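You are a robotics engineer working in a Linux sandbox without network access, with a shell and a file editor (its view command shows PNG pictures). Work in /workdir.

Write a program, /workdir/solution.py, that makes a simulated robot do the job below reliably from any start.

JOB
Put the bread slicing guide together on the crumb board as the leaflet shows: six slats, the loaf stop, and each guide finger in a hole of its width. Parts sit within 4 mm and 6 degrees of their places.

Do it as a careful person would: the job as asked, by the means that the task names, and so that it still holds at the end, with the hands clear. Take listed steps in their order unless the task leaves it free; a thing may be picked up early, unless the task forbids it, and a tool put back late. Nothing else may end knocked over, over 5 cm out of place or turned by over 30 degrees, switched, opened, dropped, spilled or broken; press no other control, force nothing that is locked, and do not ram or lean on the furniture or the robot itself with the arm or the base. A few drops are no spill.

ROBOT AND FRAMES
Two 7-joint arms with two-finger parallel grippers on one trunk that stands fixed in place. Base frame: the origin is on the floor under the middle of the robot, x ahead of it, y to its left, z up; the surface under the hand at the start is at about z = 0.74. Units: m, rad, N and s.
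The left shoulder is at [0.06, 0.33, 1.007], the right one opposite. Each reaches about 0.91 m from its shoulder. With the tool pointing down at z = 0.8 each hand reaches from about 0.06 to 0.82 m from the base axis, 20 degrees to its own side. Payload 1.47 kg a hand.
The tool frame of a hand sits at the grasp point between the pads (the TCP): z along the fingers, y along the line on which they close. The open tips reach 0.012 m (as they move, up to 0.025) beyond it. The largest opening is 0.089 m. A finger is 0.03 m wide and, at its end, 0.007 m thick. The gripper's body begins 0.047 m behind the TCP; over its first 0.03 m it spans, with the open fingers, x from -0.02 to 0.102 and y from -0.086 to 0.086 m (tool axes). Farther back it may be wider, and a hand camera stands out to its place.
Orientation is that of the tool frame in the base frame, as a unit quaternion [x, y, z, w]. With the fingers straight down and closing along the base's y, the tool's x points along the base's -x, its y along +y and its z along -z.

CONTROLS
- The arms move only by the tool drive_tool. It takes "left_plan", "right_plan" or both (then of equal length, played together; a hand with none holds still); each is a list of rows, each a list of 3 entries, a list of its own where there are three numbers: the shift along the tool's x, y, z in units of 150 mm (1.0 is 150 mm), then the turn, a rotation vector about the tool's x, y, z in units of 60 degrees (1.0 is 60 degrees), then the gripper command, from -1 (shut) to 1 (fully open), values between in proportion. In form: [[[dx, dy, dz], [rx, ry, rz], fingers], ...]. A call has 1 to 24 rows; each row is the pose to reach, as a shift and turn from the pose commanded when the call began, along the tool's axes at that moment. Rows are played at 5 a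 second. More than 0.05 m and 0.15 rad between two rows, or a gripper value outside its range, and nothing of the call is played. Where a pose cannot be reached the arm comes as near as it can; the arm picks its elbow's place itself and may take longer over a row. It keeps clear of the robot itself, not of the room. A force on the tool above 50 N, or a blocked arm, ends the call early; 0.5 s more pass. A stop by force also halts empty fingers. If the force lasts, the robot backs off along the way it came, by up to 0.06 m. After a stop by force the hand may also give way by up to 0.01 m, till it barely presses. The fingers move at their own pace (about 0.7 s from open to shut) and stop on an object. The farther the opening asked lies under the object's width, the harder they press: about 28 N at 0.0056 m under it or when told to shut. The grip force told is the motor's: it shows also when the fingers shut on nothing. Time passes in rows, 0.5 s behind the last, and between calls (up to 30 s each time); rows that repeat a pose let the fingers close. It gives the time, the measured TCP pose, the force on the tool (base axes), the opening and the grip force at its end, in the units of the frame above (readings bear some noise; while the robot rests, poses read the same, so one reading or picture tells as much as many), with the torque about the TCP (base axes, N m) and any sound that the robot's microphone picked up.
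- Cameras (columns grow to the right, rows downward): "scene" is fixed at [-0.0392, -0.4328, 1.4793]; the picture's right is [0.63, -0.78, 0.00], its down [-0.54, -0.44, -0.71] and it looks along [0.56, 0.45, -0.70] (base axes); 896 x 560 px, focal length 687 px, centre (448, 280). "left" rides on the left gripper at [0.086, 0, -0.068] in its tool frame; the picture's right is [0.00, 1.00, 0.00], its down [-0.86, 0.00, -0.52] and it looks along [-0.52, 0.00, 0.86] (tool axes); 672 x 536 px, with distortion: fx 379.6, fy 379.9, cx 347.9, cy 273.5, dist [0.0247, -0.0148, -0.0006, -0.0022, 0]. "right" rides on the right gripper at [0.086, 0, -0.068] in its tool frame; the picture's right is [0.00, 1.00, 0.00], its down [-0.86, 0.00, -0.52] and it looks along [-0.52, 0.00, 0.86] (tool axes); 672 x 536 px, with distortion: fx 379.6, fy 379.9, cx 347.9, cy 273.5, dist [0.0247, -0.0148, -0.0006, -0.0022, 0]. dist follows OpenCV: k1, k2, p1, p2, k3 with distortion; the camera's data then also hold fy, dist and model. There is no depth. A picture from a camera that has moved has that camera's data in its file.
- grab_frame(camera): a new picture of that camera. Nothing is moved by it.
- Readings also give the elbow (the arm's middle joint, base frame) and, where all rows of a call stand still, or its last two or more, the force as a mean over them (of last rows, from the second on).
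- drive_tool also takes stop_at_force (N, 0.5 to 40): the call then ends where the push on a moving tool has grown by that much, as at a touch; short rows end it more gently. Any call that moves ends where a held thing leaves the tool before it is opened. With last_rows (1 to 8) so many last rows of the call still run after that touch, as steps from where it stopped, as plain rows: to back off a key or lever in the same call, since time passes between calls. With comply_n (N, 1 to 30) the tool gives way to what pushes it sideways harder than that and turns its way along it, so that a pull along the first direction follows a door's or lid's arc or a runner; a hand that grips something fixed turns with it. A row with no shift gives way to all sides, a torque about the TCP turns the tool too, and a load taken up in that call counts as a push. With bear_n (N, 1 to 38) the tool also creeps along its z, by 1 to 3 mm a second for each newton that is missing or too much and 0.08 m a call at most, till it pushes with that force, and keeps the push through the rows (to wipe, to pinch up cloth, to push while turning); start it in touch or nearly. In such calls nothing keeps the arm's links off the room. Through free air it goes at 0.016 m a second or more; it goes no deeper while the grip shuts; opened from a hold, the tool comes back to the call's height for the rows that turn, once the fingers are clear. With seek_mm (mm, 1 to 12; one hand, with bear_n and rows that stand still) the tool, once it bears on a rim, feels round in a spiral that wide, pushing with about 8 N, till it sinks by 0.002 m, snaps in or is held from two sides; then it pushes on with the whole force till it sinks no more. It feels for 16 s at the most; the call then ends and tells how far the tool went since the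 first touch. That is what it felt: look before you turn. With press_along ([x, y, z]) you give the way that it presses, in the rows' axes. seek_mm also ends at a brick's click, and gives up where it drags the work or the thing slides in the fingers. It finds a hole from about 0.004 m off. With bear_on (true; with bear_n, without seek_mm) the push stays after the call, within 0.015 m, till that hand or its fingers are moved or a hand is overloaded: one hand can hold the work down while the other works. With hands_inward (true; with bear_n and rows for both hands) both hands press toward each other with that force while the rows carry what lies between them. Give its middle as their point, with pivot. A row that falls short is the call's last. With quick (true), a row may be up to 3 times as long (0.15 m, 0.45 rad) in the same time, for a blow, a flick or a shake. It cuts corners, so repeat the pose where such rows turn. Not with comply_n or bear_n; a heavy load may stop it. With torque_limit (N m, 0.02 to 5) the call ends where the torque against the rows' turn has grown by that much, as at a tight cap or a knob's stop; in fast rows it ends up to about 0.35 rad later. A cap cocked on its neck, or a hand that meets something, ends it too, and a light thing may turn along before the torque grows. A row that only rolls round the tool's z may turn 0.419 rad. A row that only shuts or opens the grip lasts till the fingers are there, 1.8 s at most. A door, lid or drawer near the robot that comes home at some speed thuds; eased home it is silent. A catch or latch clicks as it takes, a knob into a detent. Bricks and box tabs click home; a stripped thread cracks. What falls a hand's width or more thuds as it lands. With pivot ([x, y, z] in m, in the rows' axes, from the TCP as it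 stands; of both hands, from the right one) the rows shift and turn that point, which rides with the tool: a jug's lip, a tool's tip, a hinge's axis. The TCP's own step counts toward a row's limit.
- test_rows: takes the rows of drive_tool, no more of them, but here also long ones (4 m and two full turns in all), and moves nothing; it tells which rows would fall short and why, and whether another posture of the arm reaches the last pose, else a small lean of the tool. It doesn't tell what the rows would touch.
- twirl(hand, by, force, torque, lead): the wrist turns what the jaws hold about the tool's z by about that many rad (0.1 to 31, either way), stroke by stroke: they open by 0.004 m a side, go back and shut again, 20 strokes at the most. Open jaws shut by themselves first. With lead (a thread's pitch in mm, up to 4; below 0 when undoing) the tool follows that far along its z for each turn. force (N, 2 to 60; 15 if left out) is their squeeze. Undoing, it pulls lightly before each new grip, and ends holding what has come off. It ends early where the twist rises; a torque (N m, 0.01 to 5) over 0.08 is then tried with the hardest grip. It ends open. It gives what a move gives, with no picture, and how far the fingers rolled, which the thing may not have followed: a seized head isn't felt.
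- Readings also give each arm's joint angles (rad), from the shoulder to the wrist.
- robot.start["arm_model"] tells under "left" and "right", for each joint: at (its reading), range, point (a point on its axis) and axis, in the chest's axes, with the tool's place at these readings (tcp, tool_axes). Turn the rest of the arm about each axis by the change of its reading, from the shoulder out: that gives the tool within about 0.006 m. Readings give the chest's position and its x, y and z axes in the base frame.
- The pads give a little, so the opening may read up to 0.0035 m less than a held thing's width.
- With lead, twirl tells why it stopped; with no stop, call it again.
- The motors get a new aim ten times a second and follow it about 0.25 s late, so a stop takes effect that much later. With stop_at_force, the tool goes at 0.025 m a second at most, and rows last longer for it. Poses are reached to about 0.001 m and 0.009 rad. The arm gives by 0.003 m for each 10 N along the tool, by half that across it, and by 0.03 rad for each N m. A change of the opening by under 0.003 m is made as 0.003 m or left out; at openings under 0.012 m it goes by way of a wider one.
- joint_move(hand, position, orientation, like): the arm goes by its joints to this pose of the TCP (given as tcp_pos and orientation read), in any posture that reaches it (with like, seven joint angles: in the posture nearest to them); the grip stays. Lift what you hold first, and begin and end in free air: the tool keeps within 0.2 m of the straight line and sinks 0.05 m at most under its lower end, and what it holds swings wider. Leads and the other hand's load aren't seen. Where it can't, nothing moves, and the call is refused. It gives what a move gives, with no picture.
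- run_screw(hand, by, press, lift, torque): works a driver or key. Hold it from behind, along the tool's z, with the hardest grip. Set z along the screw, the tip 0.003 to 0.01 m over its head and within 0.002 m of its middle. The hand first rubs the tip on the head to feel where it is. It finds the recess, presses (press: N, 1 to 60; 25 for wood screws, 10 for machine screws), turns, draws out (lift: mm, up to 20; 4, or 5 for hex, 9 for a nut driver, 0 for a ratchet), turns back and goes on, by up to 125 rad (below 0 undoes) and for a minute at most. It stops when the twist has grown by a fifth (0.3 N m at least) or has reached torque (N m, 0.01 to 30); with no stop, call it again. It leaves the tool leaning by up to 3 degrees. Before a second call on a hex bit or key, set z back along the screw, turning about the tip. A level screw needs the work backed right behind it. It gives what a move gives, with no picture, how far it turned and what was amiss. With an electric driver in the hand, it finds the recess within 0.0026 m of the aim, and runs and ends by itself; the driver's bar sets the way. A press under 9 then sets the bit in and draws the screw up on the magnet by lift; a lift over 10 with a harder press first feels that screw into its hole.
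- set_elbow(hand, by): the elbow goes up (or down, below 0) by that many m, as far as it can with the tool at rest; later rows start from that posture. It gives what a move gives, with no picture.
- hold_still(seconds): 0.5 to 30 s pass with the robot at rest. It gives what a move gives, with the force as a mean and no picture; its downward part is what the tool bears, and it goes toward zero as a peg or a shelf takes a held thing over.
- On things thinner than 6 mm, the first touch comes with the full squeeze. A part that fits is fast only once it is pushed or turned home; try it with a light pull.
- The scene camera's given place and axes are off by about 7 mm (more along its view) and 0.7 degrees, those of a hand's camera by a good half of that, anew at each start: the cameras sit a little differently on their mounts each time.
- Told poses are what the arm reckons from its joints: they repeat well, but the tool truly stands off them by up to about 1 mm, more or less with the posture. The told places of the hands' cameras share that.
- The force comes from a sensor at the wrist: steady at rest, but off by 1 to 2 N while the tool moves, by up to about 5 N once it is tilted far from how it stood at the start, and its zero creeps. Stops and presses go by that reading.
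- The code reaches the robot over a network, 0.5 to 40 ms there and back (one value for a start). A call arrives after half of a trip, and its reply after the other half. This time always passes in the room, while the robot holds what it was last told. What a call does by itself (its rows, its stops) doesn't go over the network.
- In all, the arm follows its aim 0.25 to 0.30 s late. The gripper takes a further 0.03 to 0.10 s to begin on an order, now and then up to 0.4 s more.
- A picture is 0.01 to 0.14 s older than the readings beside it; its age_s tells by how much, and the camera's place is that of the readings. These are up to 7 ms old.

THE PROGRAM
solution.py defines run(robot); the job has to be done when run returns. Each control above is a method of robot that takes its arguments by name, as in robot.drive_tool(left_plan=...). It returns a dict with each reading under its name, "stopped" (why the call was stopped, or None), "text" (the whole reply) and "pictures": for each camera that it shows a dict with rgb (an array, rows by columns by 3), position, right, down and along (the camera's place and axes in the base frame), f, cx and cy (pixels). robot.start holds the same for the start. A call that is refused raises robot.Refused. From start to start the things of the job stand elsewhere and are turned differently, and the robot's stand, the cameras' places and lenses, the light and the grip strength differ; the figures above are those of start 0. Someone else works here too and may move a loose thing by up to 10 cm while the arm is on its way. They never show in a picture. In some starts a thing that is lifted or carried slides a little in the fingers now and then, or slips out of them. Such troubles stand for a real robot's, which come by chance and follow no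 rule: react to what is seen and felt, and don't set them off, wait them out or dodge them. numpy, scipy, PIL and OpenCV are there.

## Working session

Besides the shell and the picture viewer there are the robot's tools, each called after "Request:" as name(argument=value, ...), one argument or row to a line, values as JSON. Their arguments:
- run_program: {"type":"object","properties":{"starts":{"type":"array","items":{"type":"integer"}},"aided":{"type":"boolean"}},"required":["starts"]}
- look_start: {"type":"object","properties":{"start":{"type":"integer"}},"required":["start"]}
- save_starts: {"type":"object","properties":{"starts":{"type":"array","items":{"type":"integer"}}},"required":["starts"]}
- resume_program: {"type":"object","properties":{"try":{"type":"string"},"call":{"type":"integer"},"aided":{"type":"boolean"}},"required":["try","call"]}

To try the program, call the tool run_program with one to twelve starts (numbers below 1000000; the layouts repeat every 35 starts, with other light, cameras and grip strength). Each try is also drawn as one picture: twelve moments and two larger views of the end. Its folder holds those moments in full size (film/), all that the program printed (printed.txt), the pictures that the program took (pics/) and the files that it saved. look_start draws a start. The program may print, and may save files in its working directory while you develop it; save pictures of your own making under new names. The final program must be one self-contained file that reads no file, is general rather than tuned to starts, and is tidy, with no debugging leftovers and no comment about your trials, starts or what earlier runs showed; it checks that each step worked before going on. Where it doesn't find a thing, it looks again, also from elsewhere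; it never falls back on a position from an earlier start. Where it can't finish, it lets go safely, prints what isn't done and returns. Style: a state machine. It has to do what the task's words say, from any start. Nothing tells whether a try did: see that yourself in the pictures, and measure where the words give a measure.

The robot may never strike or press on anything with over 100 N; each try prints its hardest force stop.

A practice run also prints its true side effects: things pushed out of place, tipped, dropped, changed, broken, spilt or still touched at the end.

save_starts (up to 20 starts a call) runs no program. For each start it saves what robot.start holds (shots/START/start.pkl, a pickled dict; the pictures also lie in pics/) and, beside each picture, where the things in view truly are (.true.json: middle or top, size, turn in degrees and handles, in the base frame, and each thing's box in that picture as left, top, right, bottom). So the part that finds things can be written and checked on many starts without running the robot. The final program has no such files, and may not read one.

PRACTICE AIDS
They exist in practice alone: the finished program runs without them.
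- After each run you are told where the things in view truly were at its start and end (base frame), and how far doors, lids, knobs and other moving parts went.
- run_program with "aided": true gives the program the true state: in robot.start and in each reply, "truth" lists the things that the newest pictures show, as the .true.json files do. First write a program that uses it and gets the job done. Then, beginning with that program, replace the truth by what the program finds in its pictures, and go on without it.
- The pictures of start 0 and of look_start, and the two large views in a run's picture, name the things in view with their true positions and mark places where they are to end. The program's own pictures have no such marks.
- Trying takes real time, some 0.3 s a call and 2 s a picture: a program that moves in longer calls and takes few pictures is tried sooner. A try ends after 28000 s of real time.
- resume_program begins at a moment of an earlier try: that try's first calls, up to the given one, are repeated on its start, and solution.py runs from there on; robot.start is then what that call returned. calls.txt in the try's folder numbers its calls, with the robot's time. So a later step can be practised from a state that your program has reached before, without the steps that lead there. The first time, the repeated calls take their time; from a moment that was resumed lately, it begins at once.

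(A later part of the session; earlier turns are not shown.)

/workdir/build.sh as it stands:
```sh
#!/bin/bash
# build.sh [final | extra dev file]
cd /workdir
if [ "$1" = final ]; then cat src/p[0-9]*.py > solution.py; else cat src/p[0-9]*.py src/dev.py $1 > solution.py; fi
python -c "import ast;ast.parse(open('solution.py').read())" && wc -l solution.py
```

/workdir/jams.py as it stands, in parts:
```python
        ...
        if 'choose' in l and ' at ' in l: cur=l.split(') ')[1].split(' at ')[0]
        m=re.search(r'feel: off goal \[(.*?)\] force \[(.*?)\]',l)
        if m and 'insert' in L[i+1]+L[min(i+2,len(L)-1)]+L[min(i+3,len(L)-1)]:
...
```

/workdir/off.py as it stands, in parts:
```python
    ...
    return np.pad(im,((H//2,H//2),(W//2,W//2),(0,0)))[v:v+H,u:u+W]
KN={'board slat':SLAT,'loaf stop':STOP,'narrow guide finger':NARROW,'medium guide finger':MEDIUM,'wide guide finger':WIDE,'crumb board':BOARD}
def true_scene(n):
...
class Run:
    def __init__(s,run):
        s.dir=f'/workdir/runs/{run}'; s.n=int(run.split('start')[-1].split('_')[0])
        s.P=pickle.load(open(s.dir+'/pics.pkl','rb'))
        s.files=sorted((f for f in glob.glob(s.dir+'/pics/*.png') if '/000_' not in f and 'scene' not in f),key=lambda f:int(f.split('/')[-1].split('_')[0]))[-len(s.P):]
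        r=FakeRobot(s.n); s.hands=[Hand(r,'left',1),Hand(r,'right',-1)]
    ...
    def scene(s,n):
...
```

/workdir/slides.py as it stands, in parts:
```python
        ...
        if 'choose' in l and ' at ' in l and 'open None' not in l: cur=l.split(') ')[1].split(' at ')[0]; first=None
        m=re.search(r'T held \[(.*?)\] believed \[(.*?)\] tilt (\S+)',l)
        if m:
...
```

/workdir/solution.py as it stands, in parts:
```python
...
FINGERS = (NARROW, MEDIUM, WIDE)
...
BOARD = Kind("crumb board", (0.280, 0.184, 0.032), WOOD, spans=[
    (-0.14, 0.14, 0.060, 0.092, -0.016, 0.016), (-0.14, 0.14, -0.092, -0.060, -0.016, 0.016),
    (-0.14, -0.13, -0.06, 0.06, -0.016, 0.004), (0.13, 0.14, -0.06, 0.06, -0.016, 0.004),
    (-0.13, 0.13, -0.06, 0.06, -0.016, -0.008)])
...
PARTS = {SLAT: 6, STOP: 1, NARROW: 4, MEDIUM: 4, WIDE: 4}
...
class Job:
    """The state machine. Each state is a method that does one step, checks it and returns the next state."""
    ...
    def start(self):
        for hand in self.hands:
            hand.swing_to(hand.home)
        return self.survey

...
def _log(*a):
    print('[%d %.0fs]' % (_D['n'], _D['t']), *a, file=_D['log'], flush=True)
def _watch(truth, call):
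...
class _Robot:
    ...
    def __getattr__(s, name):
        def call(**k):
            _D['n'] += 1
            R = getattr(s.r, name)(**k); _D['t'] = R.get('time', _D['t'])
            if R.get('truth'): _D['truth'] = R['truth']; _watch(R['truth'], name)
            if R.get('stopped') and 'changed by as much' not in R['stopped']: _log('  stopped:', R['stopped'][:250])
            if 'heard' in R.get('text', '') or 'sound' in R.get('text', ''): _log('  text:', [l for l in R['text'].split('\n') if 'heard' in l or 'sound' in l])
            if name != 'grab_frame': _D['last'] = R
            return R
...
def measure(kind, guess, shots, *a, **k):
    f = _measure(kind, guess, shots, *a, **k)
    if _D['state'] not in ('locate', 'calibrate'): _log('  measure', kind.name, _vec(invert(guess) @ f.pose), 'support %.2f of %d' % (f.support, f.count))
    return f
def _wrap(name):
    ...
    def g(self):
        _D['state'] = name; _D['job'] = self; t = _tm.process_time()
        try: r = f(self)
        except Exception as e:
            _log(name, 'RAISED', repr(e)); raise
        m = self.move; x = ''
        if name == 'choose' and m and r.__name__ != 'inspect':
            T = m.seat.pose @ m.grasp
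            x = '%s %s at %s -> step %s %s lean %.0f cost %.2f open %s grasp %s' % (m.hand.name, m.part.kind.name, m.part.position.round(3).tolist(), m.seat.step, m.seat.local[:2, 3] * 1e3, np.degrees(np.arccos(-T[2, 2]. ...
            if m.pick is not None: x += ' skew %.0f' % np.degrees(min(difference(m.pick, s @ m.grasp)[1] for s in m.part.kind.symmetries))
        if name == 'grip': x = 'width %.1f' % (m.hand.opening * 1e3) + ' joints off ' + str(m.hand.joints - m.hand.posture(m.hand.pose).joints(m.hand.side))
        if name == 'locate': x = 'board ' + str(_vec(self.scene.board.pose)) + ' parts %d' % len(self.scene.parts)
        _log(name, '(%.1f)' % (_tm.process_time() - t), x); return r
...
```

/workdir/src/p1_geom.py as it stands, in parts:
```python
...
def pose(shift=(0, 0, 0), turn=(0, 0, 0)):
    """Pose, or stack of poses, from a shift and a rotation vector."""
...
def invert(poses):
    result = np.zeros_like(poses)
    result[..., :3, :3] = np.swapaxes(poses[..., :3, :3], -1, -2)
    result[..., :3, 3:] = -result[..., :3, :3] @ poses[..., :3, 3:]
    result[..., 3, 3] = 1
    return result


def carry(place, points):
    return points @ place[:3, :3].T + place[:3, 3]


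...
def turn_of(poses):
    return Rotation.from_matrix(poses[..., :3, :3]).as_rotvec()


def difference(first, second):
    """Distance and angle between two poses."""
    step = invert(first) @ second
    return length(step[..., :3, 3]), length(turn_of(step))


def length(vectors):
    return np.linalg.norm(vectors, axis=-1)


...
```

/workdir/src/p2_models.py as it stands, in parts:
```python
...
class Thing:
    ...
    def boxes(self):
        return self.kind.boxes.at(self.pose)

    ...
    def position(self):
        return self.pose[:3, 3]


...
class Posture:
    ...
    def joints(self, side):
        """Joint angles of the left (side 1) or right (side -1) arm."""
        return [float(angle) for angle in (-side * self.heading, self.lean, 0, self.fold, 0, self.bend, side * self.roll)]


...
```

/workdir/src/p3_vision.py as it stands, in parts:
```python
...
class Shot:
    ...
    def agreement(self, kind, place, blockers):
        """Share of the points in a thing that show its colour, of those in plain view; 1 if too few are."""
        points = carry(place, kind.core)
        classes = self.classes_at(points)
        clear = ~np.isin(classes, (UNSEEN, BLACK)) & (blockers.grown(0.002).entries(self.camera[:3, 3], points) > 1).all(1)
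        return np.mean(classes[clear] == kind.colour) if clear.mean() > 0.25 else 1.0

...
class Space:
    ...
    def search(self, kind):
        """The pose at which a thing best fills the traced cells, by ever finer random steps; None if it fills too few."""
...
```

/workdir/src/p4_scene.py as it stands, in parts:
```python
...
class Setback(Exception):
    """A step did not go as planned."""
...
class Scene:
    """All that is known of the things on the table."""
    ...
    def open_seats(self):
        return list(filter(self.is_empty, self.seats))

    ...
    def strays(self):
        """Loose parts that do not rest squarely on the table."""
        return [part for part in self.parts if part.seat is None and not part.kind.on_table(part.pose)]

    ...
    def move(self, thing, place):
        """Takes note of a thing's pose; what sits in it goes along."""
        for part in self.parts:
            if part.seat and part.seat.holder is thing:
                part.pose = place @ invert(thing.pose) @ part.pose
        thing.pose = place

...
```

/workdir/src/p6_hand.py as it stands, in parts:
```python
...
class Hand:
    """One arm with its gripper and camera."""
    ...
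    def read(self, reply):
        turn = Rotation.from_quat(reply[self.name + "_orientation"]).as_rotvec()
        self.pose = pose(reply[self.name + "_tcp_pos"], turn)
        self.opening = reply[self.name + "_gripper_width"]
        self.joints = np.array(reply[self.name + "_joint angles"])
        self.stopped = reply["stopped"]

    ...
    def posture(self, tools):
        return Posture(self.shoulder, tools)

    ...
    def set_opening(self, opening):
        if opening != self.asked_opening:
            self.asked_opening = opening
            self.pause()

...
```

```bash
        return tool_pose([*spot, GATEWAY_Z], posture.heading + np.clip(posture.roll, -2.6, 2.6))

    def at_home(self):
        return difference(self.pose, self.home)[0] < 0.01

    def twisted(self):
        """Whether the shoulder has wandered from the posture with the elbow up."""
        return np.abs(self.joints - self.posture(self.pose).joints(self.side))[:3].max() > 0.9

    # ---- seeing and feeling

    def look(self, past_load=True):
        """A new picture, in which the jaws count as unseen, and with past_load also what they hold."""
        hidden = [jaw_boxes(self.opening).grown(0.0012)]
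        if past_load and self.load:
            hidden.append(self.load.boxes.grown(0.003))
        return Shot(self, self.robot.grab_frame(camera=self.name)["pictures"][self.name], Boxes.join(hidden))

    def holds(self):
        """Whether there is something between the shut jaws."""
        return self.asked_opening == 0 and self.opening > 0.005

    def feel(self, goal, force):
        """Goes straight to the goal, slowly; tells whether something stopped it on the way."""
        count = int(difference(self.pose, goal)[0] / 0.02) + 1
        step = invert(self.pose) @ goal
        shares = np.arange(1, count + 1)[:, None] / count
        self.drive(self.pose @ pose(shares * step[:3, 3], shares * turn_of(step)), stop_at_force=force)
        return bool(self.stopped)

    # ---- moving

    def drive(self, poses, **options):
        steps = invert(self.pose) @ np.asarray(poses)
        fingers = float(np.clip(2 * self.asked_opening / MAX_OPENING - 1, -1, 1))
        rows = [[(shift / 0.15).tolist(), (turn / np.radians(60)).tolist(), fingers]
                for shift, turn in zip(steps[:, :3, 3], turn_of(steps))]
        self.read(self.robot.drive_tool(**{self.name + "_plan": rows}, **options))

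    def pause(self):
        """Stands still for long enough that the jaws come to rest."""
        self.drive([self.pose] * 2)

    def set_opening(self, opening):
        if opening != self.asked_opening:
            self.asked_opening = opening
            self.pause()

    def let_go(self, opening):
        self.set_opening(min(opening, MAX_OPENING))
        self.load = None

    def follow(self, path, pace=0.04):
        """Goes along a path, by about pace (m) a row, and comes to rest at its end."""
        distances, angles = difference(path[:-1], path[1:])
        clock = np.concatenate([[0], np.cumsum(np.maximum(distances / pace, angles / 0.125) + 1e-6)])
        times = np.linspace(0, clock[-1], int(clock[-1]) + 2)[1:]
        spots = np.interp(times, clock, np.arange(len(path)))
        before = np.minimum(spots.astype(int), len(path) - 2)
        steps, shares = invert(path[before]) @ path[before + 1], (spots - before)[:, None]
        rows = path[before] @ pose(shares * steps[:, :3, 3], shares * turn_of(steps))
        for part in np.array_split(np.concatenate([rows, rows[-1:]]), len(rows) // 23 + 1):
            self.drive(part)
            distance, angle = difference(self.pose, part[-1])
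            if self.stopped or distance > 0.012 or angle > 0.06:
                raise Setback(f"the {self.name} hand did not get there: {self.stopped or 'it fell short'}")

    def go_straight(self, goal, pace=0.025):
        distance, angle = difference(self.pose, goal)
        if distance > 0.002 or angle > 0.02:
            self.follow(drawn_in(self, straight(self.pose, goal)), pace)

    def settle(self, goal, tolerance=0.0004):
        """Takes out what is left between the pose reached and the goal."""
        for _ in range(3):
            distance, angle = difference(self.pose, goal)
            if distance < tolerance and angle < 8 * tolerance:
                return
            self.follow(straight(self.pose, goal), pace=0.02)

    def rise(self):
        """Goes straight up, over all that stands on the table."""
        self.go_straight(raised(self.pose, self.body()))

    def travel(self, goal, obstacles):
        """Goes up, across and down to the goal, clear of the obstacles."""
        if self.at_home():
            self.swing_to(self.gateway(goal))
        legs = route(self, self.pose, goal, self.body(), obstacles, low=self.load is not None)
        if not legs:
            raise Setback(f"no clear way was found for the {self.name} hand")
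        for leg, pace in zip(legs, (0.025, 0.04, 0.025)):
            distance, angle = difference(leg[0], leg[-1])
            if distance > 0.002 or angle > 0.02:
                self.follow(leg, pace)

    def swing_to(self, goal):
        """Goes to a pose in free air by the joints, which brings the elbow back up."""
        self.read(self.robot.joint_move(hand=self.name, position=goal[:3, 3].tolist(),
                                        orientation=Rotation.from_matrix(goal[:3, :3]).as_quat().tolist(),
                                        like=self.posture(goal).joints(self.side)))

    def go_home(self):
        """Takes the empty hand up and out of the other's way. A twisted arm may fall short on the way to its gateway."""
        if self.at_home():
            return
        if self.pose[2, 3] < GATEWAY_Z - 0.03:
            self.rise()
            with contextlib.suppress(Setback):
                self.go_straight(self.gateway(self.pose), pace=0.04)
        self.swing_to(self.home)
EOF
cat > src/p7_job.py <<'EOF'


# ---------------------------------------------------------------- the job

SURVEY_SPOTS = np.array([(0.50, 0.45), (0.76, 0.42), (0.70, 0.10), (0.48, 0.10)])
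CLOSE_VIEWS = ((-1.9, 0), (0, 0.35), (1.9, 0))
MAX_SETBACKS, MAX_SEARCHES, MAX_ATTEMPTS = 12, 3, 6
TOUCH, PUSH, PULL = 5.0, 7.0, 12.0
IN_HAND = np.array([0.001, 0.0005, 0.001, 0.005, 0.012, 0.005])
SLID_IN_HAND = np.array([0.006, 0.0005, 0.006, 0.005, 0.1, 0.005])


def sidestep(count, size):
    """A level step in a direction that differs with each count; none for a count under 1."""
    return size * (count > 0) * np.array([np.cos(2.4 * count), np.sin(2.4 * count), 0])


class Job:
    """The state machine. Each state is a method that does one step, checks it and returns the next state.

    A step that fails raises a Setback, which leads to the state recover.
    """

    def __init__(self, robot):
        self.robot = robot
        self.hands = left, right = Hand(robot, "left", 1), Hand(robot, "right", -1)
        left.partner, right.partner = right, left
        self.scene = Scene()
        self.move, self.shots, self.shunned = None, [], []
        self.calibrated = self.reviewed = False
        self.fewest_open = len(self.scene.seats)
        self.surveys = self.searches = self.setbacks = self.attempts = self.jams = 0

    def run(self):
        state = self.withdraw
        while state:
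            try:
                state = state()
            except (Setback, self.robot.Refused) as trouble:
                print(f"{state.__name__}: {trouble}")
                self.setbacks += 1
                state = self.recover if self.setbacks < 2 * MAX_SETBACKS else self.report

    # ---- finding things

    def withdraw(self):
        """Gets the hands clear, to look at everything anew."""
        for hand in self.hands:
            hand.go_home()
            hand.let_go(MAX_OPENING)
        self.move = None
        return self.survey if self.setbacks < MAX_SETBACKS else self.report

    def survey(self):
        """Takes pictures of the whole table, each time from somewhat different places."""
        self.shots = []
        for hand in self.hands:
            for x, y in SURVEY_SPOTS + sidestep(self.surveys, 0.04)[:2]:
                hand.swing_to(hand.viewpoint(x, y * hand.side))
                self.shots.append(hand.look())
            hand.swing_to(hand.home)
        self.surveys += 1
        return self.look_closely

    def look_closely(self):
        """Takes pictures from all round the board, and round the spots where something unknown seemed to lie."""
        board = self.scene.board.pose if self.calibrated else self.scene.board_guesses(Chart(self.shots))[0]
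        for hand in self.hands:
            obstacles = self.scene.obstacles(hand)
            spots = [board[:3, 3]] + [spot for spot in self.scene.suspects if spot[1] * hand.side > 0]
            for spot, (turn, lean) in itertools.product(spots, CLOSE_VIEWS):
                view = hand.view_of(spot, turn + sidestep(self.surveys - 1, 0.4)[0], lean)
                if hand.posture(view).reachable() and free_room(hand, view, hand.body(), obstacles) > 0.025:
                    hand.travel(view, obstacles)
                    self.shots.append(hand.look())
            hand.go_home()
        return self.locate if self.calibrated else self.calibrate

    def calibrate(self):
        """Learns from the pictures of the board how the cameras sit on the hands."""
        guesses = self.scene.board_guesses(Chart(self.shots))
        fit, errors = max((calibration(self.hands, guess, self.shots) for guess in guesses),
                          key=lambda result: result[0].support)
        if fit.support < 0.8:
            raise Setback("the pictures of the board do not agree")
        for hand, error in zip(self.hands, errors):
            hand.mount_error = error
        for shot in self.shots:
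            shot.classify()
        self.scene.board.pose, self.calibrated = fit.pose, True
        return self.locate

    def locate(self):
        """Finds all the things. If a part stays missing after some more looks, the work goes on without it."""
        self.scene.review(self.shots)
        self.reviewed = True
        if not self.scene.missing():
            self.searches = 0
        elif self.searches < MAX_SEARCHES:
            self.searches += 1
            print("not found yet: " + ", ".join(kind.name for kind in self.scene.missing()))
            return self.survey
        return self.choose

    # ---- bringing a part to its seat

    def choose(self):
        """Plans the next move. The job is done only when fresh pictures show every seat filled."""
        open_seats = len(self.scene.open_seats())
        if not open_seats:
            return self.report if self.reviewed else self.withdraw
        if open_seats < self.fewest_open:
            self.fewest_open, self.setbacks = open_seats, 0
        self.move = Planner(self.scene, self.hands, self.shunned).next_move()
        self.reviewed, self.attempts, self.jams = False, 0, 0
        for hand in self.hands:
            if hand is not self.move.hand or hand.twisted():
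                hand.go_home()
        return self.approach

    def approach(self):
        """Goes over the part, and makes sure twice on the way down that it still lies there."""
        hand, part, move = self.move.hand, self.move.part, self.move
        high = raised(clear_of(part, part.pose @ move.pick, move.opening), hand_boxes(MAX_OPENING))
        hand.travel(drawn_in(hand, high), self.scene.obstacles(hand))
        hand.set_opening(MAX_OPENING)
        shot = hand.look()
        if part.seat:
            self.scene.update(part.seat.holder, [shot])
        self.confirm(part, shot)
        hand.set_opening(move.opening)
        hand.go_straight(clear_of(part, part.pose @ move.pick, move.opening))
        self.confirm(part, hand.look())
        return self.grip

    def confirm(self, part, shot):
        spread = IN_SEAT if part.seat else FLAT if part.kind.on_table(part.pose) else NEAR_SEAT
        measured = self.scene.update(part, [shot], spread)
        if not self.scene.shows(part, [shot], 0.6 if measured else 0.85):
            raise Setback(f"the {part.kind.name} is not where it was")

    def grip(self):
        hand, part, move = self.move.hand, self.move.part, self.move
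        pick = part.pose @ move.pick
        hand.settle(clear_of(part, pick, move.opening))
        if hand.feel(pick, TOUCH):
            raise Setback(f"the hand met something on its way to the {part.kind.name}")
        hand.settle(pick)
        hand.set_opening(0)
        if not -0.004 < hand.opening - move.width < 0.003:
            hand.let_go(move.opening)
            raise Setback(f"the jaws did not close on the {part.kind.name}")
        hand.load = Thing(part.kind, invert(move.grasp))
        self.scene.parts.remove(part)
        if hand.feel(out_of_place(part, hand.pose), PULL):
            hand.let_go(move.opening)
            raise Setback(f"the {part.kind.name} did not come along: {hand.stopped}")
        return self.carry

    def carry(self):
        """Brings the part close to its seat, and measures there how it lies in the hand."""
        hand, seat = self.move.hand, self.move.seat
        self.attempts += 1
        if self.attempts > MAX_ATTEMPTS:
            raise Setback(f"the {seat.kind.name} cannot be brought into its seat")
        for view in self.load_views():
            hand.travel(view, self.scene.obstacles(hand))
            self.check_hold()
            shot = hand.look(past_load=False)
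            if self.measure_load(shot):
                self.find_holder(shot)
                self.move = Planner(self.scene, self.hands).placement(self.move, [seat] + self.scene.due_seats())
                hand.load.pose = invert(self.move.grasp)
                return self.align if self.move.seat is seat else self.carry
        self.attempts = MAX_ATTEMPTS
        raise Setback(f"the {seat.kind.name} cannot be made out in the hand")

    def load_views(self):
        """Poses near the seat, first those at which the held part stands out best from what lies behind it."""
        hand, seat = self.move.hand, self.move.seat
        high = raised(over_seat(seat, seat.pose @ invert(hand.load.pose)), hand.body(),
                      TABLE_Z + 0.04 if seat.holder is TABLE else TRAVEL_Z)
        views = drawn_in(hand, shifted(high, np.outer((0, 0.05, -0.05, 0.1, -0.1), unit(high[:3, 1] * [1, 1, 0]))))
        boxes = self.scene.boxes()
        alike = Boxes(*(field[boxes.colours == seat.kind.colour] for field in boxes)).grown(0.004)

        def blur(view):
            outline = carry(view @ hand.load.pose, seat.kind.corners)
            hits = alike.entries((view @ hand.told_mount)[:3, 3], outline)
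            return np.isfinite(hits).any(1).mean() + 3 * length(view[:3, 3] - high[:3, 3])

        clear = free_room(hand, views, hand.body(), self.scene.obstacles(hand)) > 0.005
        return sorted(views[clear & hand.posture(views).reachable()], key=blur)

    def check_hold(self):
        if not self.move.hand.holds():
            raise Setback(f"the {self.move.part.kind.name} has left the hand")

    def measure_load(self, shot):
        """Finds the part in the hand: as it was gripped, else slid a little, else anywhere along its length."""
        load = self.move.hand.load
        along = np.eye(3)[load.kind.long_axis]
        for slides, spread, reaches in (([0], IN_HAND, (6, 4, 2)), ([0], SLID_IN_HAND, (24, 12, 6, 3, 2)),
                                        (np.arange(-0.06, 0.061, 0.01), SLID_IN_HAND, (24, 12, 6, 3, 2))):
            fit = max((measure(load.kind, shot.tool @ load.pose @ pose(slide * along), [shot], self.scene.boxes(),
                               spread, reaches, shot.tool) for slide in slides), key=lambda fit: fit.support)
            if fit.support > 0.8:
                load.pose = invert(shot.tool) @ fit.pose
                return True
        return False

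    def find_holder(self, shot):
        holder, hand = self.move.seat.holder, self.move.hand
        if holder is not TABLE and not self.scene.update(holder, [shot], extra=hand.load.boxes.at(shot.tool)):
            raise Setback(f"the {holder.kind.name} is not where it was")

    def align(self):
        """Holds the part just over its seat, by a picture taken from right there; after jams, a little aside."""
        hand, seat, grasp = self.move.hand, self.move.seat, self.move.grasp
        hand.travel(over_seat(seat, seat.pose @ grasp), self.scene.obstacles(hand))
        self.find_holder(hand.look())
        hand.settle(shifted(over_seat(seat, seat.pose @ grasp), sidestep(self.jams - 1, 0.0008)))
        self.check_hold()
        return self.insert

    def insert(self):
        """Lowers the part till it bears, and checks that it does so on the floor of its seat."""
        hand, seat = self.move.hand, self.move.seat
        hover = hand.pose
        seated = shifted(hover, -UP * (seat.depth + HOVER))
        hand.feel(shifted(seated, -UP * 0.004), PUSH)
        self.check_hold()
        if hand.pose[2, 3] - seated[2, 3] < 0.004:
            return self.release
        hand.go_straight(hover)
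        self.jams += 1
        return self.carry

    def release(self):
        """Lets go, draws back, and checks in a picture that the part has stayed."""
        hand, part, seat = self.move.hand, self.move.part, self.move.seat
        hand.let_go(self.move.width + RELEASE_ROOM)
        part.pose, part.seat = seat.pose, None if seat.holder is TABLE else seat
        self.scene.parts.append(part)
        hand.go_straight(clear_of(part, hand.pose, hand.opening))
        hand.rise()
        if seat.holder is TABLE:
            self.setbacks += 1
            if not part.kind.on_table(part.pose) or self.setbacks >= MAX_SETBACKS:
                return self.withdraw
        if not self.scene.shows(part, [hand.look()]):
            raise Setback(f"the {part.kind.name} has not stayed where it was put")
        self.move = None
        return self.choose

    # ---- coping with setbacks, and ending

    def recover(self):
        """A part that is still in the hand gets another attempt, or else is put down. Then all is looked at anew."""
        if not self.move:
            return self.withdraw
        hand = self.move.hand
        hand.pause()
        if hand.holds() and self.attempts < MAX_ATTEMPTS and self.setbacks < MAX_SETBACKS:
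            self.attempts += 1
            return self.carry
        if hand.holds():
            return self.put_down
        hand.load = None
        return self.withdraw

    def put_down(self):
        """Lowers what the hand holds till it bears, on a clear spot of the table if it gets there, and lets go."""
        hand = self.move.hand
        with contextlib.suppress(Setback):
            move = Planner(self.scene, self.hands).placement(self.move, [])
            hand.travel(drawn_in(hand, shifted(move.seat.pose @ move.grasp, UP * 0.06)), self.scene.obstacles(hand))
        if hand.holds():
            hand.feel(shifted(hand.pose, UP * (TABLE_Z + 0.001 - hand_boxes(hand.opening).lowest(hand.pose))), TOUCH)
        hand.let_go(hand.opening + 2 * RELEASE_ROOM)
        return self.withdraw

    def report(self):
        undone = [f"{seat.kind.name} (step {seat.step})" for seat in self.scene.open_seats()]
        print("Not done: " + ", ".join(undone) if undone else "The slicing guide is put together.")
        return None


def run(robot):
    Job(robot).run()
EOF
sed -i 's/^import functools/import contextlib\nimport functools/' src/p1_geom.py
python - <<'EOF'
p='/workdir/src/p7_job.py'; s=open(p).read()
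s=s.replace('''        self.reviewed, self.attempts, self.jams = False, 0, 0
''','''        self.shunned.append(self.move.part.pose @ self.move.pick)
        self.reviewed, self.attempts, self.jams = False, 0, 0
''')
open(p,'w').write(s)
p='/workdir/src/p5_plan.py'; s=open(p).read()
s=s.replace("Shunned tool poses are those of earlier grips that came to nothing.","Shunned tool poses are those of earlier grips: if a part is still there, it is better taken in another way.")
open(p,'w').write(s)
p='/workdir/off.py'; s=open(p).read()
s=s.replace("s=Seat(rack,k,pose((x,y,RACK_FLOOR))); sc.rack_seats.append(s);","s=Seat(rack,k,pose((x,y,RACK_FLOOR))); sc.holes.append(s);")
s=s.replace("hands=[Hand(r,'left',1),Hand(r,'right',-1)]; sc=Scene(); T=truth(n)","hands=[Hand(r,'left',1),Hand(r,'right',-1)]; hands[0].partner,hands[1].partner=hands[::-1]; sc=Scene(); T=truth(n)")
s=s.replace("(80,80,80)],np.uint8)","(80,80,80),(255,0,255)],np.uint8)")
open(p,'w').write(s)
p='/workdir/t10.py'; s=open(p).read()
s=s.replace("m=pl.next_move()","m=Planner(sc,hands).next_move()").replace("pl.due_seats","sc.due_seats").replace(" pl=Planner(sc,hands);","")
s=s.replace("while sc.open_seats():","while sc.open_seats() and len(o)<30:").replace("'(relay)'","'(relay%d)'%m.seat.hold[1]")
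open(p,'w').write(s)
EOF
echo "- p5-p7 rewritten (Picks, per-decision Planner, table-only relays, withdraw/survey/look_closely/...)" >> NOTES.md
(python t10.py 0 6 11 27 > o0.txt 2>&1 &  python t10.py 9 29 30 33 > o1.txt 2>&1; wait); cat o0.txt o1.txt
```

```text
0 10s sL0 sL10 sR10 sL10 sR10 sR10 lL0 wR0 wR0 mR0 mR0 nR0 nR0 wL0 wL0 mL0 mL0 nL0 nL0
6 5s sR0 sL10 sR10 sL10 sR20*50 sL50*40 lR40 wL0 wL0 mL0 mL0 nL0 nL0 wR0 wR0 mR0 mR0 nR0 nR0
11 7s sL0 sL10 sL10 sR10 sR10 sL30*20 lL50 wR10 wR20 mR40 mL20 nL20 nL20 wL0 wL0 mL0 mR10(relay2) mL0 nR0 nR10
27 7s sL10 sR0 sL10 sL10 sR10 sR10 lL60*10 wL0 wR0 mL0 mL0 nL0 nL10 wL0 wR0 mR10(relay2) mL0 mR10(relay2) mL0 nR10 nR20
9 57s sL0 sL10 sL10 sR10 sL10 sR20*40(relay2) sL10 lL0 wL0 wL0 mL0 mL0 nL0 nL0 wR0 wR0 mR0 mR0 nR0 nR0
29 5s sL0 sL10 sR10 sL10 sR10 sR20 lL50 wR0 wR0 mL0 mR0 nR0 nL0 wL0 mR0 wL10(relay2) wR0 mL10(relay2) mL0 nR0 nL10
30 5s sL0 sL10 sL0 sL10 sR10 sL10 lL0 wL0 wL0 mL0 mL0 nL0 nL0 wR0 wR0 mL30 mR10(relay2) mR0 nR0 nR0
33 5s sR0 sR40 sL0 sL10 sL10 sR10 lL20 wL0 wR0 mL0 mR0 nL0 nR0 wR0 mR0 mL10(relay2) mL0 nR0 nL10 wL10(relay2) wL0
```

```bash
cd /workdir && cat > src/dev.py <<'EOF'


# ================================================================ development hooks (left out of the final build)
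import pickle as _pk, time as _tm, traceback as _tb
np.set_printoptions(precision=2, suppress=True, linewidth=200)
_D = dict(n=0, log=open('dev.txt', 'w'), truth=None, t=0, pics=[], job=None, state='', pic=None, drop=0)
def _log(*a):
    print('[%d %.0fs]' % (_D['n'], _D['t']), *a, file=_D['log'], flush=True)
def _tname(t): return t['name'].replace('board slat', 'slat')
def _held(truth):
    for h in _D['job'].hands:
        if h.load:
            want = (h.pose @ h.load.pose)[:3, 3]
            t = min((t for t in truth if _tname(t) == h.load.kind.name), key=lambda t: length(want - t['centre']), default=None)
            if t and length(want - t['centre']) < .07: _log('  T held', carry(invert(h.pose), np.array(t['centre'])) * 1e3, 'believed', h.load.pose[:3, 3] * 1e3, 'tilt', t.get('tilt'))
def _compare(job):
    for t in _D['truth'] or []:
        c = [p for p in job.scene.parts + [job.scene.board] if p.kind.name == _tname(t)]
        e = min((length(p.position - t['centre']) for p in c), default=9)
        if e > .0035 and _tname(t) in [k.name for k in list(PARTS) + [BOARD]]: _log('  T MISMATCH %.1f' % (e * 1e3), t['name'], t['centre'], 'yaw', t.get('yaw'), 'tilt', t.get('tilt'))
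class _Robot:
    def __init__(s, r): s.r, s.start, s.Refused = r, r.start, r.Refused
    def __getattr__(s, name):
        def call(**k):
            _D['n'] += 1
            R = getattr(s.r, name)(**k); _D['t'] = R.get('time', _D['t'])
            if R.get('truth'):
                _D['truth'] = R['truth']
                if name == 'grab_frame': _held(R['truth'])
            if R.get('stopped') and 'changed by as much' not in R['stopped']: _log('  stopped:', R['stopped'][:250])
            if 'heard' in R.get('text', ''): _log('  text:', [l for l in R['text'].split('\n') if 'heard' in l])
            if name != 'grab_frame': _D['last'] = R
            return R
        return call
def _vec(T): return np.r_[T[:3, 3] * 1e3, np.degrees(turn_of(T))]
def _snap(job):
    sc = job.scene
    return [(t.kind.name, t.pose.copy(), None if t.seat is None else t.seat.step or 0) for t in [sc.board] + sc.fixtures + sc.racks + sc.parts]
_look = Hand.look
def _look2(self, *a, **k):
    s = _look(self, *a, **k); j = _D['job']
    _D['pics'].append(dict(n=_D['n'], hand=self.name, state=_D['state'], opening=self.opening, hidden=tuple(s.hidden), mount_error=self.mount_error, told_mount=self.told_mount,
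                           load=self.load and (self.load.kind.name, self.load.pose.copy()), scene=_snap(j), truth=_D['truth'], tint=self.table_tint, light=self.table_light,
                           part=j.move and (j.move.part.kind.name, j.move.part.pose.copy())))
    _pk.dump(_D['pics'], open('pics.pkl', 'wb')); return s
Hand.look = _look2
_measure = measure
def measure(kind, guess, shots, *a, **k):
    f = _measure(kind, guess, shots, *a, **k)
    if _D['state'] not in ('locate', 'calibrate'): _log('  measure', kind.name, _vec(invert(guess) @ f.pose), 'support %.2f of %d' % (f.support, f.count))
    return f
_shows = Scene.shows
def _shows2(self, part, shots, *a):
    if _D['state'] != 'locate': _log('  shows %.2f' % min(s.agreement(part.kind, part.pose, self.boxes(part)) for s in shots))
    return _shows(self, part, shots, *a)
Scene.shows = _shows2
def _desc(p): return '%s %s up%s' % (p.kind.name, p.position.round(3).tolist(), p.pose[2, :3].round(2).tolist())
def _wrap(name):
    f = getattr(Job, name)
    def g(self):
        _D['state'] = name; _D['job'] = self; t = _tm.process_time()
        try: r = f(self)
        except Exception as e:
            _log(name, 'RAISED', repr(e))
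            if 'fell short' in repr(e):
                _log('   ', _D['last']['text'][:300].replace('\n', ' | '))
                for h in self.hands: _log('   ', h.name, _vec(h.pose), h.joints, np.array(h.posture(h.pose).joints(h.side)))
            raise
        m = self.move; x = ''
        if name == 'choose' and r.__name__ == 'approach':
            T = m.seat.pose @ m.grasp
            x = '%s %s -> step %s %s lean %.0f cost %.2f open %.0f grasp %s' % (m.hand.name, _desc(m.part), m.seat.step, (m.seat.local[:2, 3] * 1e3).round().tolist() + [m.seat.hold[1]], np.degrees(np.arccos(-T[2, 2].clip(-1, 1))), m.cost, m.opening * 1e3, m.grasp[:3, 3] * 1e3)
            x += ' skew %.0f' % np.degrees(min(difference(m.pick, s @ m.grasp)[1] for s in m.part.kind.symmetries))
        if name == 'grip': x = 'width %.1f' % (m.hand.opening * 1e3) + ' joints off ' + str(m.hand.joints - m.hand.posture(m.hand.pose).joints(m.hand.side))
        if name == 'locate':
            sc = self.scene; _compare(self)
            x = 'board %s parts %d open %d suspects %s loose %s' % (_vec(sc.board.pose), len(sc.parts), len(sc.open_seats()), np.round(sc.suspects, 3).tolist(), [_desc(p) for p in sc.parts if not p.seat and (p.kind in FINGERS or abs(p.pose[2, 2]) < .99 or p in sc.strays())])
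            _pk.dump(_snap(self), open('scene%d.pkl' % _D['n'], 'wb'))
        if name == 'report': _compare(self); x = 'open %d' % len(self.scene.open_seats())
        _log(name, '(%.1f)' % (_tm.process_time() - t), x); return r
    g.__name__ = name; setattr(Job, name, g)
for _n in 'withdraw survey look_closely calibrate locate choose approach grip carry align insert release recover put_down report'.split(): _wrap(_n)
_feel = Hand.feel
def _feel2(self, goal, force):
    r = _feel(self, goal, force); L = _D['last']
    if _D['state'] == 'insert' or r: _log('  feel: off goal', (self.pose - goal)[:3, 3] * 1e3, 'force', np.array(L[self.name + '_force']), 'width %.1f' % (self.opening * 1e3))
    return r
Hand.feel = _feel2
_follow = Hand.follow
def _follow2(self, path, pace=0.04):
    """Practice only: lets the load fall somewhere on the way, to exercise the recovery."""
    rng = _D['rng']
    if self.load and _D['state'] in ('carry', 'align') and rng.random() < _D['drop'] * min(1, .25 + difference(path[0], path[-1])[0] / .2):
        cut = rng.integers(2, len(path) + 1); _follow(self, path[:cut], pace)
        self.set_opening(self.opening + .012); self.set_opening(0)
        _log('  DEV DROP at', (self.pose @ self.load.pose)[:3, 3] * 1e3); raise Setback('dev drop')
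    return _follow(self, path, pace)
Hand.follow = _follow2
def run(robot):
    _D['rng'] = np.random.default_rng(int(robot.start['pictures']['left']['rgb'].sum()) + _D.get('seed', 0))
    try: Job(_Robot(robot)).run()
    except Exception:
        _log(_tb.format_exc()); raise
EOF
cat > summ.py <<'EOF'
import sys,glob,re
W=int(sys.argv[2]) if len(sys.argv)>2 else 170
for f in sorted(glob.glob(f'runs/{sys.argv[1]}*/dev.txt'),key=lambda f:int(re.search(r'start(\d+)',f).group(1))):
    L=open(f).read().split('\n'); print('==',f.split('/')[1],L[-2][:100]); nl=0
    for l in L:
        if re.search(r'\] locate \(',l):
            nl+=1; m=re.search(r'parts (\d+) open (\d+) suspects (.*) loose (.*)',l)
            if m.group(1)!='19' or m.group(4)!='[]' or m.group(3)!='[]': print('  ',l.split()[0],'locate',m.group(0)[:W])
        elif 'RAISED' in l and 'dev drop' not in l: print('  ',re.sub(r'stopped in row.*?hand\): |; the commanded.*|Setback|RAISED ','',l)[:W])
        elif 'MISMATCH' in l or 'Error' in l or 'step None' in l or 'put_down' in l: print('  ',l[:W])
EOF
./build.sh
```

```text
1821 solution.py
```

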